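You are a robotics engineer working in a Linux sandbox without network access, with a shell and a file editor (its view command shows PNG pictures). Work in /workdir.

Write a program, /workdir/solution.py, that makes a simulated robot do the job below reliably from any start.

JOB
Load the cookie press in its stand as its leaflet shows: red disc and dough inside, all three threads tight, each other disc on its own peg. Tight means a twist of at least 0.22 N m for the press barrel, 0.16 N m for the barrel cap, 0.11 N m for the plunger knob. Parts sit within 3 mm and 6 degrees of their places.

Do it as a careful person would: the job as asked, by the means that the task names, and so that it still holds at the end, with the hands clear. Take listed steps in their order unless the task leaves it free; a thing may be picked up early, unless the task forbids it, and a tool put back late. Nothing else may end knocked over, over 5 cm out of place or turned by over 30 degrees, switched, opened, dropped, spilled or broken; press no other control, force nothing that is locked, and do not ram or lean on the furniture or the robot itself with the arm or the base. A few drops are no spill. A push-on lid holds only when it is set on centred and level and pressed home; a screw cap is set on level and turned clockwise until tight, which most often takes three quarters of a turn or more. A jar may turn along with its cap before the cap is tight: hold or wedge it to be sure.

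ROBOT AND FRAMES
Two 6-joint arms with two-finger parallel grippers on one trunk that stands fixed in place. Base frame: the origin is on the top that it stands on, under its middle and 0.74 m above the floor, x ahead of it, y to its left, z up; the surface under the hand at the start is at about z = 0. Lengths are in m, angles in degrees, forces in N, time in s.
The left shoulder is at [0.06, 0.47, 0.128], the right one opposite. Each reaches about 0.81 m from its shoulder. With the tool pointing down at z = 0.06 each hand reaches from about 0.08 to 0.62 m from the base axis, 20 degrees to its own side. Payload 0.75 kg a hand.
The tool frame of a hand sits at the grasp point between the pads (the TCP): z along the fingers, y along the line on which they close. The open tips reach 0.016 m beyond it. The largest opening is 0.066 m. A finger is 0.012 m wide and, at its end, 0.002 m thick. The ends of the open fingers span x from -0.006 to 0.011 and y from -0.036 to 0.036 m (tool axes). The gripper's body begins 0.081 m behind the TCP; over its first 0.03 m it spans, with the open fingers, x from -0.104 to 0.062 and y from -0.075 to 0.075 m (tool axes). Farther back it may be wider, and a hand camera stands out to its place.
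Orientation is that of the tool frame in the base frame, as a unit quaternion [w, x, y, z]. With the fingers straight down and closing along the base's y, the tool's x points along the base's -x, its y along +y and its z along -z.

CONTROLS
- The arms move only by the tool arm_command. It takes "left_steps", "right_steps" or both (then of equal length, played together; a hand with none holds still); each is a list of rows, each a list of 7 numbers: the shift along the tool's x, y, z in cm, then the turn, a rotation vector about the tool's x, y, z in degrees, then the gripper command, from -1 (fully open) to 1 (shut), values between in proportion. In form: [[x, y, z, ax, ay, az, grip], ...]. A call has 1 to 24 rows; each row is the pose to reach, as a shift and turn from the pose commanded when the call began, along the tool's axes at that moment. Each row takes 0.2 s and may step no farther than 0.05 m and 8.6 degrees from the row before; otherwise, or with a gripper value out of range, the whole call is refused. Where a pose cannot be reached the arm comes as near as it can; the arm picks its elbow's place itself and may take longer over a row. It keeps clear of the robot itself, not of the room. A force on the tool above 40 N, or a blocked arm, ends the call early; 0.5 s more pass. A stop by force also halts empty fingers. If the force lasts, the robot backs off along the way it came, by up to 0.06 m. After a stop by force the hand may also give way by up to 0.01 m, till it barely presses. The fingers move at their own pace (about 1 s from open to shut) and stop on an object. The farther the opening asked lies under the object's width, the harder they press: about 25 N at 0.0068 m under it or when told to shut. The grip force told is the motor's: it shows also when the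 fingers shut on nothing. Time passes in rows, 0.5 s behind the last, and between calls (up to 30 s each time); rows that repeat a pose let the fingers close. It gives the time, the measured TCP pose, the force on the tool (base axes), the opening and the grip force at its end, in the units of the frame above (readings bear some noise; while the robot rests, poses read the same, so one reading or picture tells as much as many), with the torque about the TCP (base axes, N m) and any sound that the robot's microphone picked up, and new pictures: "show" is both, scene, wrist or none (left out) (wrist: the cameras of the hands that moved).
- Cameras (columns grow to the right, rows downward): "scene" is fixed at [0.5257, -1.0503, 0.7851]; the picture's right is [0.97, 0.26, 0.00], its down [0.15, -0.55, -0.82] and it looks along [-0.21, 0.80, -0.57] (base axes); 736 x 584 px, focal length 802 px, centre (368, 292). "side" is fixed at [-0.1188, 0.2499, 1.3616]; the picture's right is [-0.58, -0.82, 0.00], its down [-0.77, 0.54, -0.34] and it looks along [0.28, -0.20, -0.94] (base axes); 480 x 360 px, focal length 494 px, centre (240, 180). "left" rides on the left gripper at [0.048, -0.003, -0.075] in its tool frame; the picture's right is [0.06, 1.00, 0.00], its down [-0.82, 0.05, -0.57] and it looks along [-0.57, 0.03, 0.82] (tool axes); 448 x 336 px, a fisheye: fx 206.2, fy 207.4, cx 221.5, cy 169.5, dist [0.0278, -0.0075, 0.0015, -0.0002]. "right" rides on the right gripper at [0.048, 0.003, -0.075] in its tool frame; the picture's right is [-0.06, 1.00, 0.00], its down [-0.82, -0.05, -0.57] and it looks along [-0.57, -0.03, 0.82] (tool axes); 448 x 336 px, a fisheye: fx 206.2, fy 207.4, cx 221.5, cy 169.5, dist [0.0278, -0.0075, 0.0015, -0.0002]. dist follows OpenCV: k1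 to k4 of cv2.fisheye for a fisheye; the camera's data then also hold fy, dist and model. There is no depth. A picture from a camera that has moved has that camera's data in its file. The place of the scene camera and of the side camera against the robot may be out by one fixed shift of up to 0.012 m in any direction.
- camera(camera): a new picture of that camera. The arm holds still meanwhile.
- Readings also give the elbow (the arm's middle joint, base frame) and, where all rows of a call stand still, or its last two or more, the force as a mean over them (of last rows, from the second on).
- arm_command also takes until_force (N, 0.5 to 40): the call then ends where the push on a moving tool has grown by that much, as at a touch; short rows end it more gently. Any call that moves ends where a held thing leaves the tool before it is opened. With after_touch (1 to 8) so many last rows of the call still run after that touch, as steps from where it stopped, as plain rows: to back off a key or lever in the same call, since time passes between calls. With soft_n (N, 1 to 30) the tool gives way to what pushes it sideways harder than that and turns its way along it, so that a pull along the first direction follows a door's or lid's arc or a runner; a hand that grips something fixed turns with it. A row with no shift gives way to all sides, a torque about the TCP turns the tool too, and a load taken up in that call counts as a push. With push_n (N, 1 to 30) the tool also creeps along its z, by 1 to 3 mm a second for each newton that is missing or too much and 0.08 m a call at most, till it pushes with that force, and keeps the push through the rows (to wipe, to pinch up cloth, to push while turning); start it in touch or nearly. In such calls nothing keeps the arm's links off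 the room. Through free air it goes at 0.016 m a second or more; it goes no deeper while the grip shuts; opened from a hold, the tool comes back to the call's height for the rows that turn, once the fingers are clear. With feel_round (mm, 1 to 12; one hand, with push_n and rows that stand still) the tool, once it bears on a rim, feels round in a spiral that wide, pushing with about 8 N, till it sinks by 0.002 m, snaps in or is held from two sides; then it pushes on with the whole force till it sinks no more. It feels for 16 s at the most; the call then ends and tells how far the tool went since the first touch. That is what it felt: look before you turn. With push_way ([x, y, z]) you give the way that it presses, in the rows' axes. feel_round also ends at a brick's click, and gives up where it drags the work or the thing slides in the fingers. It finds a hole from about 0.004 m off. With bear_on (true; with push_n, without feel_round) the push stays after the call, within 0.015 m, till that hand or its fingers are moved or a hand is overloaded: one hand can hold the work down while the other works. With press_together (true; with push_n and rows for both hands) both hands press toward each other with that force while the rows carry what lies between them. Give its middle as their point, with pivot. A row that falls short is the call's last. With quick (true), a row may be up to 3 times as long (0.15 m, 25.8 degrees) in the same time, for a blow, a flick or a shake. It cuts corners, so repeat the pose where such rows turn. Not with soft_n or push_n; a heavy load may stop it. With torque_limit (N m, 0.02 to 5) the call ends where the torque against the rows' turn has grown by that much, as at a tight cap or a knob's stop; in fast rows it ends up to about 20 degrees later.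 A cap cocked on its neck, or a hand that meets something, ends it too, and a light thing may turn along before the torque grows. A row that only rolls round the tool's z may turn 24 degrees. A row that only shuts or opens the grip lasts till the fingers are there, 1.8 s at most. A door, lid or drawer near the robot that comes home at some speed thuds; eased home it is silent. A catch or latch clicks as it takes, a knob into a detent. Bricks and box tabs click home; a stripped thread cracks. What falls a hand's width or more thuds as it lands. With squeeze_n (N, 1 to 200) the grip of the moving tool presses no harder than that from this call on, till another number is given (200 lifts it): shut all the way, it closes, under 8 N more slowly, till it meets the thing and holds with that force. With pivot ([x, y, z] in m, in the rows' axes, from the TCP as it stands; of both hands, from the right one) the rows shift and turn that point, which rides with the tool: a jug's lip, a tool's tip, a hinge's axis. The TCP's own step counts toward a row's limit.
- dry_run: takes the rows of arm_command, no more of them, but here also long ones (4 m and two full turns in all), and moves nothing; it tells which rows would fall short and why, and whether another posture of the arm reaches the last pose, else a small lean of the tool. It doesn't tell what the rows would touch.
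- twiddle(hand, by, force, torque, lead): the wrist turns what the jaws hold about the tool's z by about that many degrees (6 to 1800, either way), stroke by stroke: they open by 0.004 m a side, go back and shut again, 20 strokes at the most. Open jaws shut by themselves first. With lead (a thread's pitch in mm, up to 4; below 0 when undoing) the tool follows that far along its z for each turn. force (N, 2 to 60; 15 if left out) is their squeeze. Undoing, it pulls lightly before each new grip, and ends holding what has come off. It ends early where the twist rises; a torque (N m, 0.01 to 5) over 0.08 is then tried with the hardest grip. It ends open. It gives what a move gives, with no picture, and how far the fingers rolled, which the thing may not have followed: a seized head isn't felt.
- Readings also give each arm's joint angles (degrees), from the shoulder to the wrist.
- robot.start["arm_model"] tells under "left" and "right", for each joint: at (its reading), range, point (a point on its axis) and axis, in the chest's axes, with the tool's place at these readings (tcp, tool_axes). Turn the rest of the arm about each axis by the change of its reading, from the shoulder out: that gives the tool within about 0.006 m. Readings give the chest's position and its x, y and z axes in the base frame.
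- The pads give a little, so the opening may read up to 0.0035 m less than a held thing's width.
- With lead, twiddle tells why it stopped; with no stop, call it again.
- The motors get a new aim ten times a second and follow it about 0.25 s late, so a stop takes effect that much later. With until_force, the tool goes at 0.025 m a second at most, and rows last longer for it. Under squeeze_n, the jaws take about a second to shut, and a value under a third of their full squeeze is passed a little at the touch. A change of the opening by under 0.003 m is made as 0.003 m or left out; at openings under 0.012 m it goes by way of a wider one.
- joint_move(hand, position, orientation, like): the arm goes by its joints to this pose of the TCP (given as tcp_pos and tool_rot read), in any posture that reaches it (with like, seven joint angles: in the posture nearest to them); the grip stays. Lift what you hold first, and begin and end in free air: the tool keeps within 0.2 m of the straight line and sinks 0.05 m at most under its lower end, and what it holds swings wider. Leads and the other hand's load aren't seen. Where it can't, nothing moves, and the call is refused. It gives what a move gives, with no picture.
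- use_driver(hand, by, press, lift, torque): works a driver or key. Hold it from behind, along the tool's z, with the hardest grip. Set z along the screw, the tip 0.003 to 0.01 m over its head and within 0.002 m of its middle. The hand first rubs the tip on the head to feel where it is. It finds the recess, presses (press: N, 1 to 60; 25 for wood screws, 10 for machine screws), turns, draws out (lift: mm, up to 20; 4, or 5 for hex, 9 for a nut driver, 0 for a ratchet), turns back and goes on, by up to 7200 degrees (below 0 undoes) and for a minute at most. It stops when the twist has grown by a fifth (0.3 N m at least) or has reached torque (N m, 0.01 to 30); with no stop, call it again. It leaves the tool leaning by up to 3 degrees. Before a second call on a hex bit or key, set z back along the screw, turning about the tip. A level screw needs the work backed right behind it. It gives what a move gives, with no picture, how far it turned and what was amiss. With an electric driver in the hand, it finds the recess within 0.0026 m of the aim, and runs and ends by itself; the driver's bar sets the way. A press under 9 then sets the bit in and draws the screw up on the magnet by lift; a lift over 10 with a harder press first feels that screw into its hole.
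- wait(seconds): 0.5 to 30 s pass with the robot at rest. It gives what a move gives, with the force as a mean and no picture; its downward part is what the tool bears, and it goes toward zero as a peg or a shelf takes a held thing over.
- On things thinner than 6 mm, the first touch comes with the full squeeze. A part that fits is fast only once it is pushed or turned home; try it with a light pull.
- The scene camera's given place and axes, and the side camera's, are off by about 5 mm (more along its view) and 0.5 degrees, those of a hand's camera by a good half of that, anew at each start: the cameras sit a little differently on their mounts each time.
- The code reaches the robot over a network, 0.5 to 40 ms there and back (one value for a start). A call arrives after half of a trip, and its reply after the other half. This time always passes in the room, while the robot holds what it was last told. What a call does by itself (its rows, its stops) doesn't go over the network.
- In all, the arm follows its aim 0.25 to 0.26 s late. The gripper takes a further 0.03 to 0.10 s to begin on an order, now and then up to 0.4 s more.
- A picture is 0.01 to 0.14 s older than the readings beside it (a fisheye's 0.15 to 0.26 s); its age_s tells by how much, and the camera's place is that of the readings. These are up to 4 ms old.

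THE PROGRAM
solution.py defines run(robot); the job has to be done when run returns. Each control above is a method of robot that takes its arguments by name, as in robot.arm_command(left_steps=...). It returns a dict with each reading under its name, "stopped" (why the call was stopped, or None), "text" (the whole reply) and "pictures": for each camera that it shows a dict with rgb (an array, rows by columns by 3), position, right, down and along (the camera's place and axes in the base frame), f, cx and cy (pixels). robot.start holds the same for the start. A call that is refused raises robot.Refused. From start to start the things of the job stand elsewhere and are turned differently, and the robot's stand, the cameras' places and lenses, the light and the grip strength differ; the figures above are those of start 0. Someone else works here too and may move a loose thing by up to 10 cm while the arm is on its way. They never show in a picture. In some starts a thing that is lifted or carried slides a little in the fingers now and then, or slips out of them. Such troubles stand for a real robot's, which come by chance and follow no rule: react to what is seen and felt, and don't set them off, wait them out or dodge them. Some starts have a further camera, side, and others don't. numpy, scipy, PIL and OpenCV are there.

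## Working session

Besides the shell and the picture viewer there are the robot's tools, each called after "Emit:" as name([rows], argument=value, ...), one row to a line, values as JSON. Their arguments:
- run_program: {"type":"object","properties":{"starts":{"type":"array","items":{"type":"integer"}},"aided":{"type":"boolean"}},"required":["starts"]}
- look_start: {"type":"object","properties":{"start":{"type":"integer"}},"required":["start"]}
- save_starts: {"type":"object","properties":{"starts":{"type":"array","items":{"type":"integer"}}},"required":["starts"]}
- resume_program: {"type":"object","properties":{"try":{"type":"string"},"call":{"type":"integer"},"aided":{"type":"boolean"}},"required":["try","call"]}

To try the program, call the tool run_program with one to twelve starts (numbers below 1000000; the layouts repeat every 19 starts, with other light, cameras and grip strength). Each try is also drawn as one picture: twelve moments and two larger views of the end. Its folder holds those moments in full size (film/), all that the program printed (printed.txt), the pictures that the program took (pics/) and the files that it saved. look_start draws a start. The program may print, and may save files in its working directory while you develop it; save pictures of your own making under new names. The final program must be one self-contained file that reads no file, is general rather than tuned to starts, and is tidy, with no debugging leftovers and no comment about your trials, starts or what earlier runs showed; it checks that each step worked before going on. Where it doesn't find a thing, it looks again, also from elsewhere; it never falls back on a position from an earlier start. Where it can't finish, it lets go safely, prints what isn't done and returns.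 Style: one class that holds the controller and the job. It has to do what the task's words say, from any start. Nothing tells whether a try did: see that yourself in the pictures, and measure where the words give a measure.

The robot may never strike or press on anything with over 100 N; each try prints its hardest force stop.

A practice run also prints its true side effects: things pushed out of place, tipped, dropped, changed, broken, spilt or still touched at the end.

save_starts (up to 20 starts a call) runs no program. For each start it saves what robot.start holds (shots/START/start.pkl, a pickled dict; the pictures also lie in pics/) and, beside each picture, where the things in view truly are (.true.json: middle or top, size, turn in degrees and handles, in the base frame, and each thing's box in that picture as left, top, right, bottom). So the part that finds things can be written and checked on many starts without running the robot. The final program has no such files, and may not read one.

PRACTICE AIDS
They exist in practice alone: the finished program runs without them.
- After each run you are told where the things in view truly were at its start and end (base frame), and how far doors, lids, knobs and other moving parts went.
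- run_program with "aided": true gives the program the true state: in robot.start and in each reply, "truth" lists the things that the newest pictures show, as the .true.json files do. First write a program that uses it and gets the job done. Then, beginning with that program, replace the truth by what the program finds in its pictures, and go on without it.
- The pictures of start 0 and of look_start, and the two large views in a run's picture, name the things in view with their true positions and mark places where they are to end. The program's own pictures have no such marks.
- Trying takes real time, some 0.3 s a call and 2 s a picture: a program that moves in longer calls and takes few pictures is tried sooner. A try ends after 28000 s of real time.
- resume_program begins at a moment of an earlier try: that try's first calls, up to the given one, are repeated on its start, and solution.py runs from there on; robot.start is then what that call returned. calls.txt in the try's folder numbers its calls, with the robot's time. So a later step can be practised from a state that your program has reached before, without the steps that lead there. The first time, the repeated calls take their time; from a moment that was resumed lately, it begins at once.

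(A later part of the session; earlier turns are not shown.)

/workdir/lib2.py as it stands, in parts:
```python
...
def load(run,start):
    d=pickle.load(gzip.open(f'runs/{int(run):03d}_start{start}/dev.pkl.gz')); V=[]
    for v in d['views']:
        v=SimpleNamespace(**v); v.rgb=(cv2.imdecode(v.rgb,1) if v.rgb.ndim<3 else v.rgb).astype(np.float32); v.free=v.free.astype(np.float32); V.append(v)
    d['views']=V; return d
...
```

View /workdir/runs/094_start140/film.png

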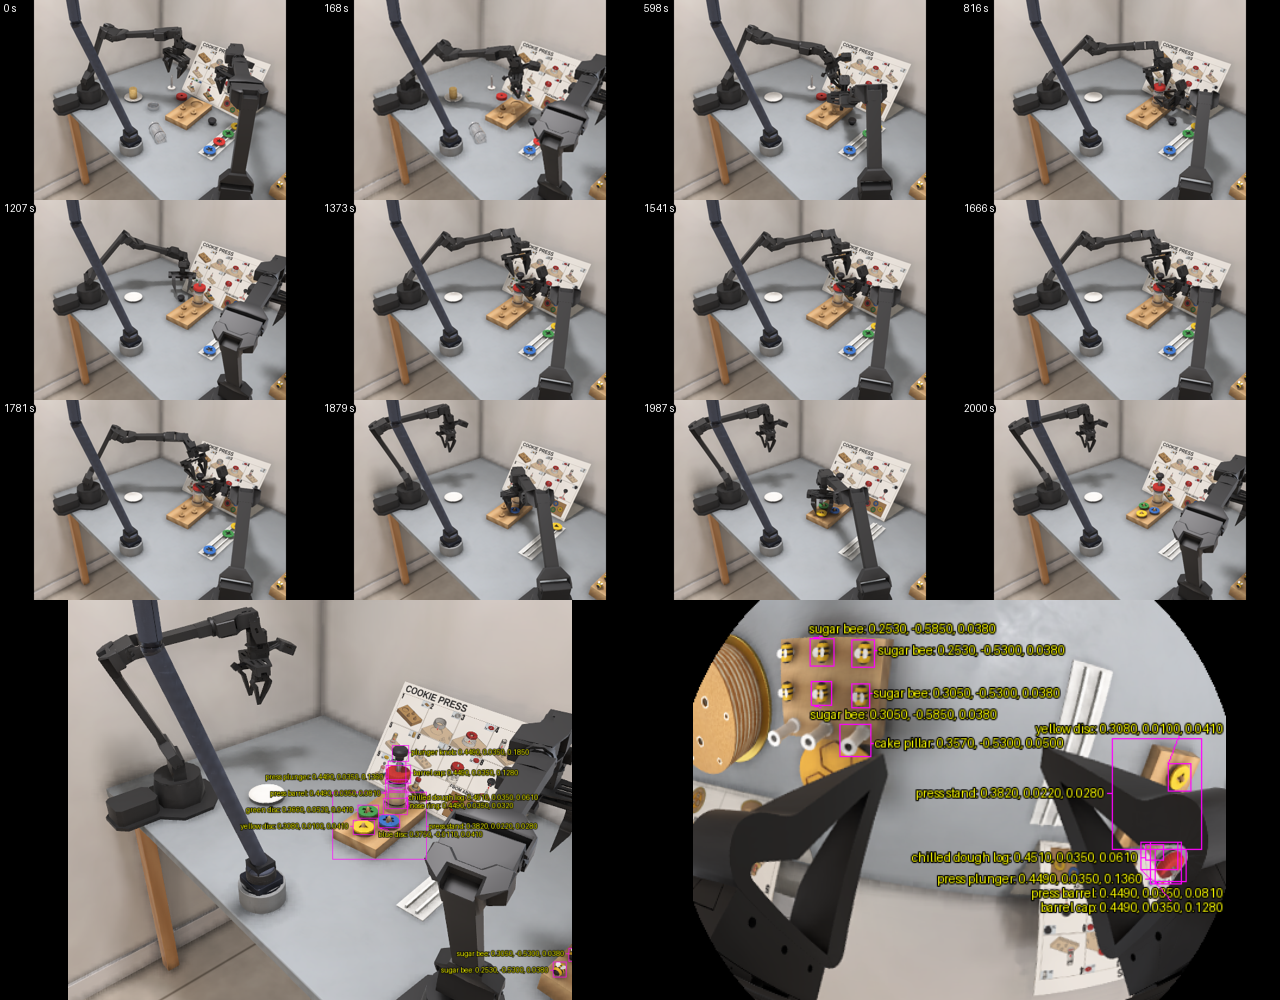

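```bash
cd /workdir && cat lib2.py | head -40; cat t95.py; sed -n 83,106p runs/094_start140/log.txt | cut -c1-220; cat src/d_see.py
```

```text
import gzip,pickle,sys,glob,numpy as np,cv2
from core import *
np.set_printoptions(suppress=True, linewidth=200, precision=2)
def rundir(n): return glob.glob(f'runs/{int(n):03d}_*')[0]
def loadrun(n):
    d=pickle.load(gzip.open(rundir(n)+'/dev.pkl.gz'))
    V=[]
    for v in d['views']:
        v=SimpleNamespace(**v); v.rgb=(cv2.imdecode(v.rgb,1) if v.rgb.ndim<3 else v.rgb).astype(np.float32); v.free=v.free.astype(np.float32); V.append(v)
    d['views']=V; return d
def sheet(ims,cols,out='v/a.png'):
    h=max(i.shape[0] for i in ims);w=max(i.shape[1] for i in ims); W=np.zeros((h*((len(ims)+cols-1)//cols),w*cols,3),np.uint8)
    for k,im in enumerate(ims): W[k//cols*h:k//cols*h+im.shape[0],k%cols*w:k%cols*w+im.shape[1]]=np.clip(im,0,255)
    cv2.imwrite(out,W[:,:,::-1])
def crop(v,P,half=60,scale=4,draw=None,label=None,gain=1):
    """zoomed crop round point P, upright; draw: list of (points,colour)"""
    c=project(v,np.array(P,float)); M=np.array([[-scale,0,scale*(c[0]+half)],[0,-scale,scale*(c[1]+half)]],float)
    im=cv2.warpAffine(np.clip(v.rgb*gain,0,255).astype(np.uint8),M,(int(2*half*scale),)*2,flags=cv2.INTER_CUBIC)
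    for pts,col in draw or []:
        if len(pts):
            for p in project(v,np.array(pts))@M[:,:2].T+M[:,2]: cv2.circle(im,(int(p[0]*16),int(p[1]*16)),14,col,-1,cv2.LINE_AA,4)
    if label: cv2.putText(im,str(label),(3,14),0,.5,(255,255,0),1,cv2.LINE_AA)
    return im
def load(run,start):
    d=pickle.load(gzip.open(f'runs/{int(run):03d}_start{start}/dev.pkl.gz')); V=[]
    for v in d['views']:
        v=SimpleNamespace(**v); v.rgb=(cv2.imdecode(v.rgb,1) if v.rgb.ndim<3 else v.rgb).astype(np.float32); v.free=v.free.astype(np.float32); V.append(v)
    d['views']=V; return d
NAMES=dict(stand='press stand',ring='nose ring',barrel='press barrel',dough='chilled dough log',plunger='press plunger',cap='barrel cap',knob='plunger knob',leaflet='press leaflet',red='red disc',blue='blue disc',green='green disc',yellow='yellow disc',saucer='white saucer',drainer='ribbed drainer')
import gzip,pickle,sys,glob,numpy as np
from core import *
run=sys.argv[1]
for p in sorted(glob.glob(f'runs/{run}_start*')):
    d=pickle.load(gzip.open(p+'/dev.pkl.gz'))
    cks=[(int(l.split('call ')[1].split()[0]),l.split()[2]) for l in open(p+'/log.txt') if l.startswith('== checkpoint')]
    out=[];grip={'left':-1,'right':-1};prev=None
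    for n,name,k,o in d['log']:
        if name=='camera': continue
        for a in('left','right'):
            if a+'_steps' in k:
                g=k[a+'_steps'][-1][6]
                step=next((t for c,t in cks if c>=n),'end')
                if g<grip[a] and grip[a]==1 and 'tight' not in step: out.append(f'{step}:{prev[a+"_wrist_force"][2]:.0f}>{o[a+"_wrist_force"][2]:.0f}/{1000*(o[a+"_tcp_pos"][2]-prev[a+"_tcp_pos"][2]):.0f}')
                grip[a]=g
        prev=o
    print(p[-3:],' '.join(out))
 plan dough 1.62 left lean 30
   [422] sight dough 1.00/76 1.00/76 err [-5.5  4.9 -0.8] tilt 0.0
   [427] sight dough 0.96/79 0.96/79 err [-6.2  4.8 -0.2] tilt 0.0
   [431] grasp dough True gap 38.1
   [433] held dough 0.96/79 0.98/62 change [ 0.4  0.1 -1. ] 0.5 err [-5.8  5.7  0.6] foot 59.6 tilt 0.4 0 F [0.0, -0.7, -2.1]
   [437] stand True 0.92/48 0.92/48 err [ 1.   7.3 -0.1] 0.4
   [437] sight barrel 0.79/48 0.79/48 err [ 0.6  7.8 -0. ] tilt 0.1
   [443] held dough 0.79/48 0.87/62 change [-0.4  0.4  0.4] 0.5 err [-1.1  8.1  0.6] foot 141.6 tilt 0.6 1 F [3.7, -4.2, -0.3]
   [443] moved? False 0.94/38 [-1.8 -0.1  0.1]
   [452] held dough 0.59/62 0.63/69 change [-3.4 -0.1 -6.3] 2.5 err [-1.2  8.3 13.5] foot 123.6 tilt 2.5 1 F [0.4, 0.3, 0.1]
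   FOOT dough 123.7 true [0.11, 0.171] tilt 1 rel [  1.   0. 108.] ring 0.022 0
   [459] stand True 0.91/117 0.91/117 err [-1.5  6.9  0.5] 0.3
   [459] sight barrel 0.97/76 0.97/76 err [-1.8  7.   0.5] tilt 0.1
   [467] HOLDER miss [-0.1  0.4  0.1]
   DROP holder gap 0.0518 F [-0.5, 0.6, 2.5] 3.0  TRUTH barrel [-0.9 -0.2] z31 t0 y-58 | dough [-4.2 -1.7] z80 t1 y-72
  TRUTH barrel [ 0.1 -0.4] z31 t0 y-58 | dough [ 0.9 -1.5] z31 t0 y-74
   [481] stand True 0.92/114 0.92/114 err [-2.2  6.3 -0.5] 0.8
   [481] seated? dough True dough [ 0.9 -1.5] z31 t0 y-74
   [484] stand True 0.93/90 0.93/90 err [-2.1  6.3 -0.4] 0.9
   [484] seated? barrel True 0.99/69[-1.1 -0.2 -0.8]t0.1 1.00/69[-0.9 -0.4 -1.8]t0.5
   REVIEW ['ring', 'red', 'barrel', 'dough']
  TRUTH ring [ 0.1 -0.4] z22 t0 y-172 | red [ 1.1 -0.5] z25 t0 y125 | barrel [ 0.1 -0.4] z31 t0 y-58 | dough [ 0.9 -1.5] z31 t0 y-74
== checkpoint dough call 485 t=615.9
 plan plunger 1.03 left lean 30

    # ------------------------------------------------------------ seeing

    def look(self, arm):
        """A picture from a hand's camera, taken at rest."""
        self.note(self.robot.wait(seconds=0.5))
        picture = self.robot.camera(camera=arm.name)["pictures"][arm.name]
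        axes = Rotation.from_matrix(np.c_[picture["right"], picture["down"], picture["along"]]).as_matrix()
        view = SimpleNamespace(
            arm=arm, read=arm.read, rgb=picture["rgb"], margin=3 if arm.calibrated else 9,
            seat=inverse(self.forward(arm, arm.read)) @ pose(picture["position"], axes),
            focal=np.array([picture["f"], picture["fy"]]), centre=np.array([picture["cx"], picture["cy"]]),
            lens=np.r_[picture["dist"][::-1], 1.0])
        view.pose = self.camera_pose(view, arm.offsets, arm.mount)
        view.tool = self.tool(arm)
        view.free = open_pixels(view, view.tool, arm.gap)
        view.rgb = balanced(view.rgb, view.free)
        arm.view = view
        return view

    def camera_pose(self, view, offsets, mount):
        return self.forward(view.arm, view.read + offsets) @ view.seat @ nudge(mount)

    def viewpoint(self, arm, target, axes, distance, sight=(-0.27, 0, 0.96)):
        """A clear posture with these tool axes that has a point along `sight` from the camera, or None."""
        q = self.solve(arm, pose(target - axes @ (CAMERA + distance * np.array(sight)), axes))
        return q if q is not None and abs(q[4]) > 15 * DEG and self.clearance(arm, [q])[0] > 0.025 else None

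    def overlook(self, arm, target, distances, pitches=(0, 15, 30, 45, -20), yaw=None):
        """A picture of a point, taken past the fingers and past what they hold."""
        yaw = self.bearing(arm, target) if yaw is None else yaw
        sights = [(-0.1, 0.56, 0.82), (-0.1, -0.56, 0.82)] if arm.held else [(-0.27, 0, 0.96)]
        for aside, pitch, distance, sight in product((0, 30, -30, 60, -60), pitches, distances, sights):
            q = self.viewpoint(arm, target, pointing(yaw + aside * DEG, pitch * DEG), distance, sight)
            if q is not None:
                self.travel(arm, q)
                arm.view = self.without(self.look(arm), [arm.held] if arm.held else [])
                return arm.view
        raise Trouble(f"the {arm.name} camera has no view of {target.round(2)}")

    def without(self, view, names):
        for name in names:
            view = hide(view, apply(self.places[name], hull_points(name)))
        return view

    @staticmethod
    def bearing(arm, point):
        return heading(point[:2] - arm.shoulder[:2])

    @staticmethod
    def sight_stand(view, guess=None):
        """The stand's pose as one picture shows it, or None."""
        if guess is None:
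            guess = stand_guess(view)
            guesses, reaches = [guess, guess @ on_table(0, 0, np.pi)], (14, 10, 6, 4, 2.5, 2.5)
        else:
            guesses, reaches = [guess], (10, 6, 4, 2.5, 2.5)
        fits = [fit([view], stand_shape, each, [0.02] * 3 + [0.08] * 3, reaches) for each in guesses]
        best = best_supported(fits)
        return best if best.support > 85 and best.share > 0.72 else None

    def adjust(self, sightings):
        """Fit joint offsets, camera mounts and the stand's place to its sightings; returns how far each is off."""
        stand = self.stand
        spread = np.r_[np.tile(np.r_[np.array([1, 1, 1.5, 3, 3, 3]) * DEG, 0.002, 0.002, 0.003, [0.4 * DEG] * 3], 2), 1, 1, 1]

        def errors(x):
            frame = on_table(*x[24:26]) @ stand @ on_table(0, 0, x[26])
            rows = []
            for view, seen, weight in sightings:
                own = x[:12] if view.arm is self.arms[0] else x[12:24]
                measured = self.camera_pose(view, own[:6], own[6:]) @ seen
                error = weight @ np.r_[frame[:3, 3] - measured[:3, 3], as_nudge(frame @ inverse(measured))[3:]]
                rows.append(error / (1 + error @ error / 30) ** 0.25)
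            return np.r_[np.concatenate(rows), x / spread]

        start = np.r_[np.concatenate([np.r_[arm.offsets, arm.mount] for arm in self.arms]), 0, 0, 0]
        result = least_squares(errors, start, x_scale=np.minimum(spread, 0.01), max_nfev=12)
        for arm, own in zip(self.arms, result.x[:24].reshape(2, 12)):
            arm.offsets, arm.mount = own[:6], own[6:]
        self.stand = on_table(*result.x[24:26]) @ stand @ on_table(0, 0, result.x[26])
        return np.array([length((self.camera_pose(view, view.arm.offsets, view.arm.mount) @ seen - self.stand)[:2, 3])
                         for view, seen, _ in sightings])

    @staticmethod
    def record(view, sighting):
        """What `adjust` needs of a sighting: the stand in the camera's frame and the weight of that."""
        floor = np.diag([0.00015] * 3 + [0.05 * DEG] * 3) ** 2
        spread = np.linalg.inv(sighting.information + np.eye(6)) + floor
        return view, inverse(view.pose) @ sighting.pose, np.linalg.cholesky(np.linalg.inv(spread)).T

    def find_stand(self, arm):
        """Look over the table from one place after another till the stand shows whole."""
        targets = [np.array([x, y * arm.side, 0])
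                   for x, y in ((0.27, 0), (0.25, 0.12), (0.35, 0), (0.17, 0), (0.3, -0.1), (0.3, 0.25))]
        if self.stand is not None:
            targets.insert(0, self.stand[:3, 3])
        for target in targets:
            for _ in range(2):
                postures = [self.viewpoint(arm, target, pointing(self.bearing(arm, target), pitch * DEG), distance)
                            for pitch in (0, 10, 20, 30) for distance in (0.3, 0.26, 0.34)]
                postures = [q for q in postures if q is not None]
                if not postures:
                    break
                self.travel(arm, postures[0])
                view = self.look(arm)
                sighting = self.sight_stand(view)
                if sighting:
                    return view, sighting
                target = stand_guess(view)[:3, 3]
        raise Trouble("the stand is not to be seen")

    def show_stand(self, arm, sightings):
        """Show a hand's camera the stand from many sides; False if the stand has moved meanwhile."""
        for spin, pitch, lean in ((0, 10, 25), (60, 30, 10), (115, 5, 0), (60, 0, -15), (0, 40, 0), (0, -8, 0),
                                  (-60, 0, 15), (-115, 5, 0), (-60, 30, -10), (0, 10, -25)):
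            target = apply(self.stand, STAND_TOP * UP)
            postures = [self.viewpoint(arm, target, turn_z(self.bearing(arm, target)) @ turn((lean * DEG, 0, 0))
                                       @ pointing(0, (pitch + more) * DEG) @ turn_z(spin * DEG), distance)
                        for more in (0, 8, 16, 24) for distance in (0.23, 0.26, 0.3)]
            postures = [q for q in postures if q is not None]
            if postures:
                self.travel(arm, postures[0])
                view = self.look(arm)
                sighting = self.sight_stand(view, self.stand) or self.sight_stand(view)
                if sighting:
                    sightings.append(self.record(view, sighting))
                    if self.adjust(sightings).max() > 0.012:
                        return False
        return sum(view.arm is arm for view, _, _ in sightings) > 5

    def calibrate(self):
        """Learn how the readings are off. The first arm also looks last, to be sure that the stand kept still."""
        for _ in range(5):
            sightings = []
            for turn_number, arm in enumerate(self.arms + self.arms[:1]):
                self.park(self.other(arm))
                view, sighting = self.find_stand(arm)
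                if not sightings:
                    self.stand = on_table(*sighting.pose[:2, 3], heading(sighting.pose[:, 0]))
                sightings.append(self.record(view, sighting))
                misfits = self.adjust(sightings)
                if turn_number == 2 and misfits[-1] < 0.002 and np.sort(misfits)[-3] < 0.002:
                    return
                if turn_number == 2 or not self.show_stand(arm, sightings):
                    break
                arm.calibrated = True
        raise Trouble("the arms could not be calibrated")
```

```bash
cd /workdir && cat src/d_see2.py; cat devbase.py; cat t81.py
```

```text
    # ------------------------------------------------------------ finding and measuring things

    def survey(self, shift=0.0):
        """Look over the whole table, note the leaflet and the loose parts that rest as usual, and return the pictures."""
        views = []
        for arm in self.arms:
            self.park(self.other(arm))
            for x, y in ((0.56, 0), (0.5, 0.1), (0.5, 0.3), (0.3, 0.3), (0.3, 0.1), (0.1, 0.1), (0.1, 0.28)):
                with suppress(Trouble):
                    target = np.array([x + shift, (y + shift) * arm.side, 0])
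                    views.append(self.overlook(arm, target, (0.32, 0.36), (0, 10, 20, 30, 40, 50, -20, -30)))
        if self.leaflet is None:
            guesses = likely_poses(views, leaflet_shape, pose(), np.arange(-14, 15, 2) * DEG, LEAFLET_AREA, 0.004)
            fits = [fit(views, leaflet_shape, guess, (0.01, 0.02, 1e-4, 1e-4, 1e-4, 0.05)) for _, guess in guesses]
            self.leaflet = best_supported(fits).pose
        views = [self.table_only(view) for view in views]
        if self.clutter is None:
            self.clutter = clutter(views)
        for name in PARTS:
            if name not in [*self.placed, *self.lost]:
                merit, place = max(candidates(views, name), key=lambda each: each[0], default=(0, None))
                if merit > 0.65:
                    self.note_place(name, place, views)
        discs = [frame[:2, 3] for name, frame in self.places.items() if name in DISCS and self.on_tray(frame)]
        if len(discs) > 1:
            self.rails = np.linalg.svd(discs - np.mean(discs, axis=0))[2][0]
        return views

    def table_only(self, view):
        """The same view without the leaflet's drawings and the parts that are in their places."""
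        across, up = np.meshgrid(np.linspace(-1, 1, 9), np.linspace(0, 1, 7))
        sheet = np.stack([up * LEAFLET_DEPTH, across * LEAFLET_HALF_WIDTH, up * LEAFLET_HEIGHT], axis=-1).reshape(-1, 3)
        return self.without(hide(view, apply(self.leaflet, sheet)), self.placed)

    def note_place(self, name, place, views):
        """The barrel's ends look alike: its foot is where the ring is, or else nearest to where it was."""
        if name == "barrel" and name in self.tight:
            place = max(place, place @ end_for_end(name), key=lambda end: ring_signs(views, end))
        elif name == "barrel" and place[:3, 2] @ self.places.get(name, place)[:3, 2] < 0:
            place = place @ end_for_end(name)
        self.places[name] = place
        self.lost.discard(name)

    def inspect(self, name, guess):
        """Look closely and from three sides at where a part may be, and note how it lies; False if it isn't there."""
        centre, views = middle(name, guess), []
        arm = min(self.arms, key=lambda each: length(each.shoulder - centre))
        distances = max(0.17, 0.11 + PARTS[name].height) + np.array([0, 0.03, 0.07, 0.11])
        self.park(self.other(arm))
        for aside in (-75, 0, 75):
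            with suppress(Trouble):
                views.append(self.overlook(arm, centre, distances, (15, 0, 30, 45), self.bearing(arm, centre) + aside * DEG))
        place, share = closest_match(views, name, guess) if views else (None, 0)
        if found := share > 0.58:
            self.note_place(name, place, views)
        return found

    def pick_out(self, views, name, bounds=TABLE):
        """Inspect the likeliest places at which pictures show a part, whichever way up; False if it is at none."""
        guesses, tried = candidates(views, name, bounds, fallen=True), []
        others = [middle(other, frame)[:2] for other, frame in self.places.items() if other != name]
        guesses += [(merit, pose(point)) for merit, point in newcomers(views, self.clutter)
                    if all(length(point[:2] - each) > 0.04 for each in others)]
        guesses += [(0.6, self.places[name])] if name in self.places else []
        for merit, place in sorted(guesses, key=lambda each: -each[0]):
            centre = middle(name, place)[:2]
            if merit > 0.5 and len(tried) < 5 and all(length(centre - each) > 0.03 for each in tried):
                tried.append(centre)
                if self.inspect(name, place):
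                    return True
        return False

    def take_stock(self):
        views = self.survey()
        for name in PARTS:
            if name not in self.places:
                self.pick_out(views, name)

    def search(self, arm, name):
        """Find a part that isn't where it was: first near there, then all over the table."""
        self.lost.add(name)
        with suppress(Trouble, KeyError):
            centre = middle(name, self.places[name]) * (1, 1, 0)
            views = [self.overlook(arm, centre, (0.3, 0.26, 0.34), yaw=self.bearing(arm, centre) + aside * DEG)
                     for aside in (60, -60)]
            if self.pick_out([self.table_only(view) for view in views], name, centre[:2] + [[-0.16], [0.16]]):
                return
        if not any(self.pick_out(self.survey(shift), name) for shift in (0.0, 0.05, -0.05)):
            raise Trouble(f"the {name} part is not to be seen")

    def fit_part(self, view, name, doubt):
        frame = self.places[name]
        return best_supported(fit([view], loose_shape(name, frame), frame, doubt, reaches)
                              for reaches in ((5, 2.5, 2.5), (14, 8, 4, 2.5, 2.5)))

    def sight(self, view, name, doubt):
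        """A part's pose as a picture shows it, or None if it isn't near its place."""
        seen = self.fit_part(view, name, doubt)
        return seen.pose if shows(name, seen) else None

    def sight_held(self, arm):
        """Measure how the held part sits between the pads, where it may have slid or turned."""
        name, view = arm.held, self.look(arm)
        shape = held_dough_shape(arm.grasp[1, :3], arm.gap) if name == "dough" else loose_shape(name, self.places[name])
        pads, grasp = view.tool @ pose(PAD), pose(-PAD) @ arm.grasp
        fits = [fit([view], shape, pads @ grasp, GRIPPED, (6, 3, 2.5), pads)]
        if fits[0].share < 0.85:
            slides = 0.005 * np.array([(0, 0, 0), (1, 0, 0), (-1, 0, 0), (0, 0, 1), (0, 0, -1), (0, 0, 2)])
            fits += [fit([view], shape, pads @ pose(slide, turn_y(angle * DEG)) @ grasp, GRIPPED, (8, 4, 2.5), pads)
                     for slide, angle in product(slides, (0, -12, 12, -24, 24))]
        changes = [as_nudge(inverse(pads) @ each.pose @ inverse(grasp)) for each in fits]
        best = fits[np.argmax([each.share - 8 * length(x[:3]) - 0.25 * length(x[3:]) for each, x in zip(fits, changes)])]
        if shows(name, best):
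            arm.grasp, self.places[name] = inverse(view.tool) @ best.pose, best.pose

    def sight_rod(self, arm):
        """Measure the plunger's rod across the line of sight of the last picture, and return its place."""
        view, frame = self.without(arm.view, [arm.held]), self.places["plunger"]
        pivot = on_table(*frame[:2, 3], heading(frame[:3, 3] - view.pose[:3, 3]))
        seen = fit([view], rod_shape, frame, (1e-4, 0.003, 1e-4, 1e-4, 1e-4, 1e-4), (9, 5, 2.5, 2.5), pivot)
        if seen.support > 3:
            self.places["plunger"] = seen.pose
        return self.places["plunger"][:3, 3].copy()

    def fit_stand(self, view):
        view, level = self.without(view, self.placed), on_table(*self.stand[:2, 3], heading(self.stand[:, 0]))
        return best_supported(fit([view], stand_shape, level, STANDING, reaches) for reaches in ((3, 2.5, 2.5), (8, 4, 2.5, 2.5)))

    def stand_has_moved(self, arm):
        """Whether the last picture, taken past a held part, shows that the stand isn't at its place."""
        seen = self.fit_stand(self.without(arm.view, [arm.held]))
        return seen.visible > 20 and (seen.share < 0.4 or length((seen.pose - self.stand)[:2, 3]) > 0.008)

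    def track_stand(self, view):
        """Update the place of the stand and of all that is on it; False if it isn't near its place."""
        seen = self.fit_stand(view)
        if seen.share < 0.65 or seen.support < 15:
            return False
        self.move_stand(seen.pose)
        return True

    def move_stand(self, frame):
        stand = on_table(*frame[:2, 3], heading(frame[:, 0]), frame[2, 3])
        for name in self.placed:
            self.places[name] = stand @ inverse(self.stand) @ self.places[name]
        self.stand = stand

    def search_stand(self, arm):
        """Look from farther off for a stand that has been moved, with all that is on it."""
        before = self.stand
        for shift in 0.08 * np.array([(0, 0, 0), (1, 0, 0), (-1, 0, 0), (0, 1, 0), (0, -1, 0)]):
            with suppress(Trouble):
                view = self.overlook(arm, before[:3, 3] + shift, (0.33, 0.3, 0.27), (0, 10, 20, 30, 40))
                guess, best, found = stand_guess(view), 0.65, before
                for each in (guess, guess @ on_table(0, 0, np.pi)):
                    self.move_stand(each)
                    seen = self.fit_stand(view)
                    merit = seen.share + 0.05 * each[:3, 0] @ before[:3, 0]
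                    if seen.support > 35 and merit > best:
                        best, found = merit, seen.pose
                self.move_stand(found)
                if found is not before:
                    return
        raise Trouble("the stand is not to be seen")

    def view_stand(self, arm, point, pitches, yaw=None):
        """A close picture of a point of the stand's frame, wherever the stand may have got to."""
        for distance in (0.17, 0.2, 0.23):
            view = self.overlook(arm, apply(self.stand, point), distance + np.array([0, 0.03, 0.07, 0.11]), pitches, yaw)
            if self.track_stand(view):
                return view
            self.search_stand(arm)
        raise Trouble("the stand does not keep its place")

    def sight_placed(self, view, name):
        """Measure a part that is in the stand, and return the middle of its top."""
        seen = self.sight(view, name, SEATED)
        if seen is None:
            raise Trouble(f"the {name} part is not in its place")
        self.places[name][:2, 3] = apply(seen, PARTS[name].height * UP)[:2]
        return self.places[name][:2, 3].copy()

    def is_seated(self, arm, name):
        """Look whether a part sits in its place, in doubt from a second side. If it lies near it instead, that is noted."""
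        part = PARTS[name]
        seat = THREADS[name].seat if name in self.tight else part.seat
        point = np.array([*PEGS.get(name, (WELL_X, 0)), seat + part.height / 2])
        for aside in (0, 50 * DEG * arm.side):
            view = self.view_stand(arm, point, (30, 15, 45, 0), self.bearing(arm, apply(self.stand, point)) + aside)
            self.places[name] = self.home(name, seat)
            if self.shows_seated(view, name):
                return True
        return False

    def shows_seated(self, view, name):
        """The red disc may still hang aslant: the barrel's rim presses it down, or else cannot reach its own seat."""
        frame = self.places[name]
        face = shifted(frame, PARTS[name].height * UP)
        if name == "red":
            return tint(view, "red", face, 0.019) > 0.5
        if name == "dough":
            return tint(view, "red", frame, 0.019) < 0.16 and tint(view, "wood", face, 0.01) > 0.15
        upright, cocked = (self.fit_part(view, name, doubt) for doubt in (UPRIGHT, COCKED))
        if name == "barrel":
            cocked = best_supported([cocked, *leaning_barrels(view, frame)])
        seen = upright if upright.support > 0.85 * cocked.support else cocked
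        if not shows(name, seen):
            return False
        error = (seen.pose - frame)[:3, 3]
        play = 0.0035 if name in ("ring", "barrel") else 0.006
        lowest = -0.0025 if name == "barrel" and name not in self.tight else -0.0045
        highest = 0.0025 if name in self.tight else 0.0045
        if length(error[:2]) < play and lowest < error[2] < highest and tilt(seen.pose) < 5 * DEG:
            return True
        self.places[name] = seen.pose
        return False
import pickle, time, traceback, copy, sys
np.set_printoptions(suppress=True, linewidth=200, precision=2)
class Spy:
    """logs calls"""
    def __init__(s, robot):
        s._r=robot; s.start=robot.start; s.Refused=robot.Refused; s.n=0; s.log=[]; s.truth={}
        for t in robot.start.get('truth') or []: s.truth[t['name']]=t
    def __getattr__(s, name):
        f=getattr(s._r,name)
        def g(**k):
            try: o=f(**k)
            except s.Refused as e:
                print('REFUSED',name,e,{a:np.round(b,3).tolist() for a,b in k.items() if a in('position','like')}); raise
            s.n+=1
            for t in o.get('truth') or []: s.truth[t['name']]=t
            s.log.append((s.n,name,k,{a:b for a,b in o.items() if a not in('pictures','truth')}))
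            extra=[l for l in o['text'].split('\n') if not l.startswith(('t:','left_','right_','chest','taken')) and 'joints allow' not in l]
            if extra and name!='dry_run': print(f'   [{s.n} {name} t={o.get("t")}]',' | '.join(extra)[:400])
            return o
        return g
class Dev(CookiePressLoader):
    def __init__(s, robot):
        s.views=[]
        super().__init__(Spy(robot))
    def note(s,reply):
        s.reply=reply; super().note(reply)
    def look(s, arm, *a, **k):
        v=super().look(arm,*a,**k); v.n=s.robot.n; v.held=arm.held; v.grasp=arm.grasp; v.gap=arm.gap
        d=dict(vars(v)); d['arm']=arm.name; d['rgb']=cv2.imencode('.jpg',np.clip(v.rgb,0,255).round().astype(np.uint8),[cv2.IMWRITE_JPEG_QUALITY,94,cv2.IMWRITE_JPEG_SAMPLING_FACTOR,cv2.IMWRITE_JPEG_SAMPLING_FACTOR_444])[1]; d['free']=v.free.astype(np.uint8); d['truth']=dict(s.robot.truth); d['stand']=s.stand; d['places']=dict(s.places); d['t']=s.reply['t']
        s.views.append(d)
        return v
    def dump(s):
        import gzip
        with gzip.open('dev.pkl.gz','wb',compresslevel=1) as f: pickle.dump(dict(views=s.views,log=s.robot.log,start={k:v for k,v in s.robot.start.items() if k!='pictures'},arms=s.arms),f)
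    def checkpoint(s,tag):
        d={k:v for k,v in vars(s).items() if k not in('robot','views')}
        for a in s.arms: a.view=None
        pickle.dump((d,s.robot.n,s.robot.truth),open(f'ck_{tag}.pkl','wb')); print(f'== checkpoint {tag} call {s.robot.n} t={s.reply["t"]}')
    @classmethod
    def restore(cls,robot,path):
        s=cls.__new__(cls); d,n,truth=pickle.load(open(path,'rb')); vars(s).update(d); s.robot=Spy(robot); s.robot.n=n; s.robot.truth=truth; s.views=[]
        return s
    NAMES=dict(stand='press stand',ring='nose ring',barrel='press barrel',dough='chilled dough log',plunger='press plunger',cap='barrel cap',knob='plunger knob',leaflet='press leaflet',red='red disc',blue='blue disc',green='green disc',yellow='yellow disc',saucer='white saucer',drainer='ribbed drainer')
    def true(s,name): return s.robot.truth.get(s.NAMES[name])
    def true_frame(s,name):
        t=s.true(name)
        if t is None: return None
        R=turn_z(t['yaw']*DEG)@turn_y(t['tilt']*DEG) if t['tilt']>45 else turn_z(t['yaw']*DEG)
        return pose(np.array(t['centre'])-R[:,2]*PARTS[name].height/2,R)
    def cheat(s):
        for n in PARTS:
            f=s.true_frame(n)
            if f is not None: s.places[n]=f
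        t=s.true('leaflet')
        if t: s.leaflet=on_table(t['centre'][0],t['centre'][1],(t['yaw']+90)*DEG)@on_table(-0.0965,0)
    def tell(s,*names,cam='scene'):
        s.robot.camera(camera=cam)
        for n in names:
            t=s.true(n); print('   truth',n,{k:v for k,v in t.items() if k not in('name','box','size')})
    def say(s,arm,tag=''):
        r=s.reply; T=s.tool(arm)
        print(f'{tag} [{s.robot.n}] t={r["t"]} tcp {(T[:3,3]*1000).round(1)} z-axis {(T[:2,2]/DEG).round(1)} F {r[arm.name+"_wrist_force"]} M {r[arm.name+"_wrist_torque"]} gap {arm.gap*1000:.1f} gf {r[arm.name+"_gripper_force"]} stop {r["stopped"]}')
from lib2 import *
def state(path):
    s=CookiePressLoader.__new__(CookiePressLoader); d,n,truth=pickle.load(open(path,'rb')); vars(s).update(d); return s
if __name__=='__main__':
  for st in (114,113,115,121):
    s=state(f'runs/085_start{st}/ck_red.pkl'); print(st)
    for arm in s.arms:
      for lean in (75,65):
        g=grasp_frame(.065,lean*DEG); b=s.home_stance(arm,'barrel',g,['arm'])
        print(arm.name,lean,round(b.cost,2),None if np.isinf(b.cost) else (b.q/DEG).round())
        if st==114 and arm.name=='left' and lean==75:
          for spin in np.arange(0,360,15):
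            T=s.home('barrel',.036)@on_table(0,0,spin*DEG)@inverse(g); q=[s.solve(arm,shifted(T,z*UP)) for z in (0,.031)]
            if all(x is not None for x in q): print('   ',spin,(q[0]/DEG).round(),(q[1]/DEG).round(),s.clearance(arm,q,['barrel','arm',*s.placed],OPENING,True).round(3))
```

```bash
cd /workdir && cat > t99.py <<'E'
import gzip,pickle,sys,numpy as np
p,a,lo,hi=sys.argv[1],sys.argv[2],int(sys.argv[3]),int(sys.argv[4])
d=pickle.load(gzip.open(f'runs/{p}/dev.pkl.gz'))
for n,name,k,o in d['log']:
    if lo<=n<=hi and name!='camera': print(n,name,[x for x in k if 'steps' in x or x=='hand'],o['t'],o[a+'_tcp_pos'],o[a+'_wrist_force'],o[a+'_finger_gap'],o[a+'_gripper_force'])
for v in d['views']:
    if lo<=v['n']<=hi: t=v['truth']['chilled dough log']; print(v['n'],v['t'],t['foot_top_z'],t['tilt'],t['centre'])
E
python3 t99.py 094_start140 left 429 474; for s in 13 141 143; do grep -A14 "plan dough" runs/094_start$s/log.txt | grep -E "held|FOOT|DROP|grasp" | cut -c1-170; done
```

```text
429 arm_command ['left_steps'] 541.9 [0.2507, 0.3323, 0.0731] [-0.1, 0.4, 2.2] 0.0659 0.0
430 arm_command ['left_steps'] 545.3 [0.2496, 0.3317, 0.072] [-0.2, -0.3, 0.9] 0.0381 3.3
431 arm_command ['left_steps'] 547.3 [0.248, 0.3305, 0.128] [0.4, -0.3, -2.8] 0.0381 2.7
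432 wait [] 548.3 [0.2482, 0.3305, 0.1283] [0.0, -0.7, -2.1] 0.0381 2.2
434 arm_command ['left_steps'] 549.6 [0.2527, 0.3192, 0.1825] [0.7, -0.3, -2.8] 0.0381 2.9
435 joint_move ['hand'] 552.5 [0.5197, 0.0818, 0.1959] [-4.2, 2.1, -3.1] 0.0381 3.3
436 wait [] 553.5 [0.5199, 0.0817, 0.1969] [-3.4, 3.2, -2.2] 0.0381 2.4
438 arm_command ['left_steps'] 555.2 [0.4943, 0.1003, 0.2595] [3.7, -3.9, 0.0] 0.0381 3.2
439 joint_move ['hand'] 556.5 [0.4418, 0.0237, 0.2588] [3.8, -4.1, 0.5] 0.0381 3.1
440 arm_command ['left_steps'] 557.7 [0.4439, 0.0256, 0.2229] [4.0, -4.6, -0.2] 0.0381 2.7
441 arm_command ['left_steps'] 558.8 [0.4429, 0.0258, 0.2121] [3.2, -3.8, 0.0] 0.0381 2.9
442 wait [] 559.9 [0.4428, 0.0259, 0.212] [3.7, -4.2, -0.3] 0.0381 3.1
444 arm_command ['left_steps'] 561.6 [0.4418, 0.0251, 0.2076] [1.8, -2.0, -1.2] 0.0381 2.9
445 arm_command ['left_steps'] 563.4 [0.4424, 0.0244, 0.2053] [-0.2, -0.3, 0.3] 0.0381 2.8
446 arm_command ['left_steps'] 565.1 [0.442, 0.0269, 0.2052] [3.0, -3.4, 0.5] 0.0381 3.0
447 arm_command ['left_steps'] 566.9 [0.4425, 0.0272, 0.2073] [0.3, -1.3, -0.3] 0.0381 3.0
448 arm_command ['left_steps'] 568.6 [0.4421, 0.0257, 0.2063] [0.1, 0.7, 0.3] 0.0381 2.3
449 arm_command ['left_steps'] 571.1 [0.4433, 0.0252, 0.1921] [-0.2, 0.4, 0.5] 0.0381 3.0
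450 arm_command ['left_steps'] 572.0 [0.4426, 0.0258, 0.1872] [0.7, -1.2, 0.3] 0.0381 2.3
451 wait [] 573.1 [0.4426, 0.0258, 0.1868] [0.4, 0.3, 0.1] 0.0381 2.8
454 arm_command ['left_steps'] 575.4 [0.4439, 0.0272, 0.1621] [-0.7, -0.7, 1.0] 0.0381 3.1
455 arm_command ['left_steps'] 576.3 [0.4439, 0.027, 0.1593] [0.2, -0.6, 0.2] 0.0381 3.3
456 arm_command ['right_steps'] 577.7 [0.4438, 0.0271, 0.1588] [0.6, -0.4, 0.6] 0.0381 3.1
457 joint_move ['hand'] 579.2 [0.444, 0.0274, 0.1583] [0.5, -0.1, -0.2] 0.0381 2.5
458 wait [] 580.2 [0.444, 0.0275, 0.1579] [0.8, -0.1, -0.1] 0.0381 3.0
460 arm_command ['right_steps'] 582.6 [0.4442, 0.0275, 0.1571] [-0.2, 0.2, 0.7] 0.0381 3.5
461 joint_move ['hand'] 584.8 [0.4443, 0.0275, 0.1569] [-0.6, 1.1, 2.7] 0.0381 3.0
462 arm_command ['right_steps'] 587.5 [0.4444, 0.0275, 0.1569] [-0.1, 1.1, 2.7] 0.0381 2.8
463 arm_command ['right_steps'] 589.1 [0.4445, 0.0274, 0.1569] [-0.8, 1.4, 2.6] 0.0381 2.5
464 arm_command ['right_steps'] 590.8 [0.4445, 0.0274, 0.1569] [0.1, 0.3, 2.5] 0.0381 2.7
465 arm_command ['right_steps'] 592.5 [0.4446, 0.0274, 0.1569] [-0.7, 0.2, 3.3] 0.0381 3.3
466 arm_command ['right_steps'] 594.3 [0.4446, 0.0274, 0.1569] [-1.5, 0.5, 2.0] 0.0381 3.0
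467 arm_command ['right_steps'] 596.8 [0.4447, 0.0274, 0.1569] [-0.6, 0.1, 2.3] 0.0381 3.0
468 arm_command ['right_steps'] 598.4 [0.4446, 0.0276, 0.1571] [-0.5, 0.6, 2.5] 0.0381 3.0
470 arm_command ['left_steps'] 599.9 [0.4476, 0.0304, 0.1571] [-0.5, 2.4, -0.4] 0.0559 0.1
471 arm_command ['left_steps'] 601.5 [0.4474, 0.029, 0.1947] [0.6, 0.0, -2.0] 0.0562 0.1
473 arm_command ['right_steps'] 603.0 [0.4473, 0.029, 0.1954] [1.1, -0.5, -1.4] 0.0562 0.0
474 arm_command ['right_steps'] 605.2 [0.4475, 0.0287, 0.1969] [1.2, -1.2, -0.8] 0.0562 0.0
433 548.3 [0.059, 0.119] 0 [0.248, 0.33, 0.089]
437 553.5 [0.122, 0.195] 15 [0.515, 0.09, 0.158]
443 559.9 [0.141, 0.201] 1 [0.447, 0.027, 0.171]
452 573.1 [0.11, 0.171] 1 [0.446, 0.027, 0.14]
459 580.2 [0.081, 0.142] 1 [0.448, 0.029, 0.111]
   [393] grasp dough True gap 37.0
   [395] held dough 1.00/76 0.98/60 change [ 1.4 -0.5 -2.1] 1.3 err [-4.6  4.5  1.2] foot 61.2 tilt 1.2 0 F [0.0, -0.1, -2.5]
   [406] held dough 0.88/51 0.95/60 change [-0.3 -0.   0.7] 0.3 err [-1.1  2.4  1.2] foot 142.2 tilt 0.3 1 F [1.5, -4.6, -0.2]
   [412] held dough 0.29/62 0.50/62 change [ 0.2  0.1 -0.5] 0.3 err [-1.3  3.   0.9] foot 119.9 tilt 0.3 1 F [0.8, -4.4, -0.7]
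   FOOT dough 119.5 true [0.118, 0.179] tilt 1 rel [  0.  -1. 117.] ring 0.022 0
   DROP holder gap 0.0513 F [-0.5, 1.1, -0.9] 4.4  TRUTH barrel [-0.1 -1.4] z31 t0 y-90 | dough [-0.2 -2.4] z89 t1 y-119
   [422] grasp dough True gap 37.5
   [424] held dough 0.98/59 0.98/67 change [0.3 0.4 0.2] 0.7 err [-4.  -0.1  0.6] foot 58.6 tilt 0.7 0 F [0.7, 0.6, -1.6]
   [435] held dough 0.98/52 0.97/66 change [-0.3 -0.3  0.9] 0.2 err [-3.5  0.6 -0.1] foot 143.9 tilt 0.4 1 F [2.9, -4.8, 0.0]
   [444] held dough 0.00/0 0.96/67 change [-0.4 -0.   0.1] 0.7 err [-4.2  1.   0.6] foot 119.6 tilt 0.8 1 F [1.0, -0.7, -0.3]
   FOOT dough 119.6 true [0.119, 0.18] tilt 1 rel [  0.   0. 117.] ring 0.022 0
   DROP holder gap 0.0512 F [0.6, 0.5, -0.5] 4.3  TRUTH barrel [ 1.7 -0.9] z31 t0 y34 | dough [1.6 0.1] z90 t1 y47
   [402] grasp dough True gap 36.9
   [404] held dough 1.00/76 0.98/60 change [ 0.9 -0.6 -0.6] 0.7 err [-1.2  1.3  0.3] foot 62.3 tilt 0.7 0 F [0.5, -1.0, -2.8]
   [415] held dough 0.88/40 0.88/59 change [-0.3 -0.1 -0.4] 0.1 err [-5.   1.3  0.3] foot 142.3 tilt 0.3 1 F [1.4, -3.9, -0.3]
   [423] held dough 0.22/39 0.55/64 change [-0.1 -0.   0.1] 0.4 err [-4.9  0.8  0.5] foot 119.5 tilt 0.4 1 F [0.5, -3.7, -0.2]
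   FOOT dough 119.5 true [0.119, 0.18] tilt 1 rel [ -1.   2. 117.] ring 0.022 0
   DROP holder gap 0.0661 F [1.1, -2.6, -0.6] 4.4  TRUTH barrel [0.9 0.5] z31 t0 y-84 | dough [-1.1 -0.6] z97 t0 y-119
```

```bash
cd /workdir && cat t57.py t58.py t59.py; sed -n 81,103p runs/094_start143/log.txt | cut -c1-200; python3 t99.py 094_start13 left 412 432
```

```text
from lib2 import *
import core
def ck(run,start,tag):
    d,n,T=pickle.load(open(f'runs/{run:03d}_start{start}/ck_{tag}.pkl','rb')); c=CookiePressLoader.__new__(CookiePressLoader); vars(c).update(d); return c
def setq(arm,q): arm.read=q-arm.offsets; arm.aim=arm.read
def parked(c,arm): return c.solve(arm, pose(arm.shoulder + (0.22, -0.06 * arm.side, 0.14), pointing(-15 * DEG * arm.side)))
def why(c,arm,q):
    loc={}
    def tr(f,e,a):
        if f.f_code.co_name=='clearance':
            def t2(f,e,a):
                if e=='return': loc.update(f.f_locals)
                return t2
            return t2
    sys.settrace(tr); r=c.clearance(arm,[q])[0]; sys.settrace(None)
    R=np.array([x[0] for x in loc['rooms']])-loc['own'][0,:,3]; k,j=np.unravel_index(R.argmin(),R.shape); return f'{r*1e3:.0f}(room{k},sph{j})'
if __name__=='__main__':
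  for s,name in((13,'cap'),(10,'knob')):
    c=ck(67,s,name)
    for a in c.arms: setq(a,parked(c,a)); a.gap=.066
    R=c.arms[1]; print(c.places[name][:3,3])
    for h in sorted(c.holds(R,name),key=lambda h:h.cost)[:4]:
        R.gap=PARTS[THREADS[name].base].opening; g=c.solve(R,shifted(h.tool,h.back)); print(round(h.cost,2),(g/DEG).round(),[why(c,R,c.raised(R,g,z)) for z in(0,.025,.05,.075,.1,.15)])
# kinematic-only rehearsal of the whole job
from lib2 import *
import t22, time, core
class Sim(CookiePressLoader):
    def setq(s,arm,q):
        arm.read=np.array(q)-arm.offsets; arm.aim=arm.read
        if arm.held: s.places[arm.held]=s.tool(arm)@arm.grasp
    def follow(s,arm,path,free=True,**o):
        if len(path): s.setq(arm,path[-1])
    def swing(s,arm,q,splits=2):
        if q is None: raise Trouble('swing out of reach')
        s.setq(arm,q)
    def press(s,arm,d): pass
    def set_fingers(s,arm,gap,squeeze=200):
        if gap>0: arm.gap=gap; return
        f=sys._getframe(1).f_locals; n=f['name']
        if f.get('holder') is arm: n=THREADS[n].base
        arm.gap=PARTS[n].width-0.001
    def look(s,arm): arm.view=SimpleNamespace(arm=arm); return arm.view
    def without(s,v,n): return v
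    def sight(s,v,n,d): return s.places[n].copy()
    def sight_held(s,arm): pass
    def sight_rod(s,arm): return s.places['plunger'][:3,3].copy()
    def stand_has_moved(s,arm): return False
    def track_stand(s,v): return True
    def shows_seated(s,v,n): return True
    def knob_has_caught(s,arm): return True
    def wind_up(s,*a): return True
    def centre_disc(s,arm,yaw): s.glide(arm,s.carrying(arm,s.home('red',.04),yaw)); return True
    def barrel_has_caught(s,arm):
        w=s.other(arm); s.view_stand(w,np.array([WELL_X,0,0.06]),(30,15,45,0)); s.park(w)
        return s.barrel_end_known or s.rng.random()<0.5
    def search(s,arm,name): pass
def make(i,seed):
    c=t22.make(i); c.__class__=Sim; c.rng=rng=np.random.default_rng(seed*100+i)
    c.clutter=np.zeros(table_grid(CLUTTER_CELL,0).shape[:2])
    if seed:
        for _ in range(200):
            d=rng.uniform(-.1,.1,2)
            if length(d)>.1: continue
            F=shifted(c.stand,np.r_[d,0])
            ok=all(length(np.maximum(np.abs(apply(inverse(F),middle(n,P))[:2])-STAND_HALF,0))>c.extent(n)+(.03 if c.on_tray(P) else .012) for n,P in c.places.items())
            corners=apply(F,[(a*.115,b*.065,0) for a in(-1,1) for b in(-1,1)])
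            if ok and apply(inverse(c.leaflet),corners)[:,0].max()<-.01 and length(np.maximum(np.abs(apply(inverse(F),np.zeros(3))[:2])-STAND_HALF,0))>.07: c.stand=F; break
    discs=[F[:2,3] for n,F in c.places.items() if n!='dough' and c.on_tray(F)]
    if len(discs)>1: c.rails=np.linalg.svd(discs-np.mean(discs,axis=0))[2][0]
    return c
def go(i,seed):
    c=make(i,seed); t0=time.time(); msgs=[]
    for a in c.arms: a.calibrated=True
    while c.steps_left():
        st=c.steps_left()[0]
        for k in range(4):
            try: k and c.withdraw(); c.advance(); break
            except Trouble as e:
                if 'other end' not in str(e):
                    import traceback; tb=traceback.extract_tb(e.__traceback__); msgs.append(f'{st[0]} {st[1]}: {e} @'+'>'.join(f.name for f in tb[2:]))
        else: msgs.append('GAVE UP'); break
    print(i,seed,'well',c.home('ring',0)[:2,3].round(2),f'{time.time()-t0:.0f}s',*(f'\n     {m} x{msgs.count(m)}' for m in dict.fromkeys(msgs)),flush=True); return c
if __name__=='__main__':
    for seed in eval(sys.argv[2]):
        for i in eval(sys.argv[1]): go(i,seed)
from t58 import *
from t57 import why
def trav(s,arm,goal,margin=0.025):
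    try: CookiePressLoader.travel(s,arm,goal,margin)
    except Trouble as e:
        if goal is not None and not getattr(s,'shown',0)>1:
            s.shown=getattr(s,'shown',0)+1
            print(' ',e,'held',arm.held,'from',sys._getframe(1).f_code.co_name)
            for q in (s.joints(arm),goal):
                print('   ',(q/DEG).round(),s.forward(arm,q)[:3,3].round(3),[why(s,arm,s.raised(arm,q,z)) for z in(0,.025,.05,.075,.1,.15)])
            o=s.other(arm); print('    other',(s.joints(o)/DEG).round(),s.tool(o)[:3,3].round(3))
        raise
Sim.travel=trav
if __name__=='__main__':
  for seed in eval(sys.argv[2]):
    for i in eval(sys.argv[1]): go(i,seed)
 plan dough 0.02 left lean 0
   [394] sight dough 1.00/75 1.00/75 err [-1.4  0.6 -0.3] tilt 0.0
   [397] sight dough 1.00/76 1.00/76 err [-1.2  0.7 -0.3] tilt 0.0
   [402] grasp dough True gap 36.9
   [404] held dough 1.00/76 0.98/60 change [ 0.9 -0.6 -0.6] 0.7 err [-1.2  1.3  0.3] foot 62.3 tilt 0.7 0 F [0.5, -1.0, -2.8]
   [409] stand True 0.92/44 0.92/44 err [-5.3  1.8 -0. ] -0.3
   [409] sight barrel 0.90/40 0.88/40 err [-5.9  1.9 -0. ] tilt 0.1
   [415] held dough 0.88/40 0.88/59 change [-0.3 -0.1 -0.4] 0.1 err [-5.   1.3  0.3] foot 142.3 tilt 0.3 1 F [1.4, -3.9, -0.3]
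   [415] moved? False 0.98/92 [ 0.2 -0.8  0. ]
   [423] held dough 0.22/39 0.55/64 change [-0.1 -0.   0.1] 0.4 err [-4.9  0.8  0.5] foot 119.5 tilt 0.4 1 F [0.5, -3.7, -0.2]
   FOOT dough 119.5 true [0.119, 0.18] tilt 1 rel [ -1.   2. 117.] ring 0.022 0
   [432] stand True 0.96/85 0.96/85 err [-5.9  1.1 -0. ] -0.4
   [432] sight barrel 1.00/84 1.00/84 err [-5.3  0.4  0.2] tilt 0.5
   HOLDER trouble the right arm has no clear way
   DROP holder gap 0.0661 F [1.1, -2.6, -0.6] 4.4  TRUTH barrel [0.9 0.5] z31 t0 y-84 | dough [-1.1 -0.6] z97 t0 y-119
  TRUTH barrel [0.9 0.5] z31 t0 y-84 | dough [-1.1 -0.6] z31 t0 y-119
   [445] stand True 0.96/96 0.95/96 err [-4.8  0.1  0.2] -0.5
   [445] seated? dough True dough [-1.1 -0.6] z31 t0 y-119
   [448] stand True 0.94/95 0.94/95 err [-4.7  0.4  0.1] -0.5
   [448] seated? barrel True 0.99/70[-0.5  1.  -0.2]t0.1 0.99/70[-0.3  0.7 -1.1]t0.4
   REVIEW ['ring', 'red', 'barrel', 'dough']
  TRUTH ring [0.9 0.5] z22 t0 y70 | red [ 1.  -1.5] z25 t0 y-46 | barrel [0.9 0.5] z31 t0 y-84 | dough [-1.1 -0.6] z31 t0 y-119
== checkpoint dough call 449 t=551.4
414 arm_command ['left_steps'] 513.5 [0.1696, -0.0666, 0.1588] [0.2, -0.5, -1.1] 0.037 3.9
415 arm_command ['right_steps'] 514.9 [0.1695, -0.0665, 0.1583] [-0.5, 0.0, 0.7] 0.037 4.0
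416 joint_move ['hand'] 516.8 [0.1694, -0.0666, 0.1576] [-0.2, 0.0, 0.0] 0.037 4.9
417 wait [] 517.8 [0.1694, -0.0665, 0.1573] [0.1, 0.4, -0.2] 0.037 4.4
419 arm_command ['right_steps'] 520.2 [0.1694, -0.0665, 0.1565] [-0.2, 0.6, -0.6] 0.037 4.2
420 joint_move ['hand'] 522.5 [0.1694, -0.0666, 0.1562] [-0.3, 1.5, -0.1] 0.037 3.9
421 arm_command ['right_steps'] 525.2 [0.1695, -0.0667, 0.1557] [0.0, 1.5, 0.3] 0.037 3.7
422 arm_command ['right_steps'] 526.8 [0.1695, -0.0667, 0.1555] [-0.7, 1.8, -1.3] 0.037 4.0
423 arm_command ['right_steps'] 528.5 [0.1695, -0.0667, 0.1553] [-0.7, 1.4, -1.2] 0.037 4.6
424 arm_command ['right_steps'] 531.0 [0.1692, -0.0665, 0.1549] [1.1, 2.1, -0.8] 0.037 4.3
425 arm_command ['right_steps'] 532.8 [0.1692, -0.0665, 0.1547] [-0.1, 0.6, -1.4] 0.037 4.2
426 arm_command ['right_steps'] 534.5 [0.1692, -0.0665, 0.1545] [-0.6, 0.7, -1.6] 0.037 4.5
427 arm_command ['right_steps'] 536.2 [0.1695, -0.0664, 0.1544] [-0.5, 1.1, -0.9] 0.037 4.4
429 arm_command ['left_steps'] 538.0 [0.1701, -0.0667, 0.1542] [-0.1, -0.7, 1.0] 0.0561 0.0
430 arm_command ['left_steps'] 539.6 [0.1692, -0.0662, 0.1897] [-0.1, 2.8, -1.2] 0.0561 0.0
432 arm_command ['right_steps'] 541.2 [0.1692, -0.0664, 0.1898] [-0.4, 3.7, -0.7] 0.0561 0.1
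412 511.3 [0.118, 0.179] 1 [0.175, -0.059, 0.149]
418 517.8 [0.092, 0.153] 1 [0.175, -0.059, 0.122]
```

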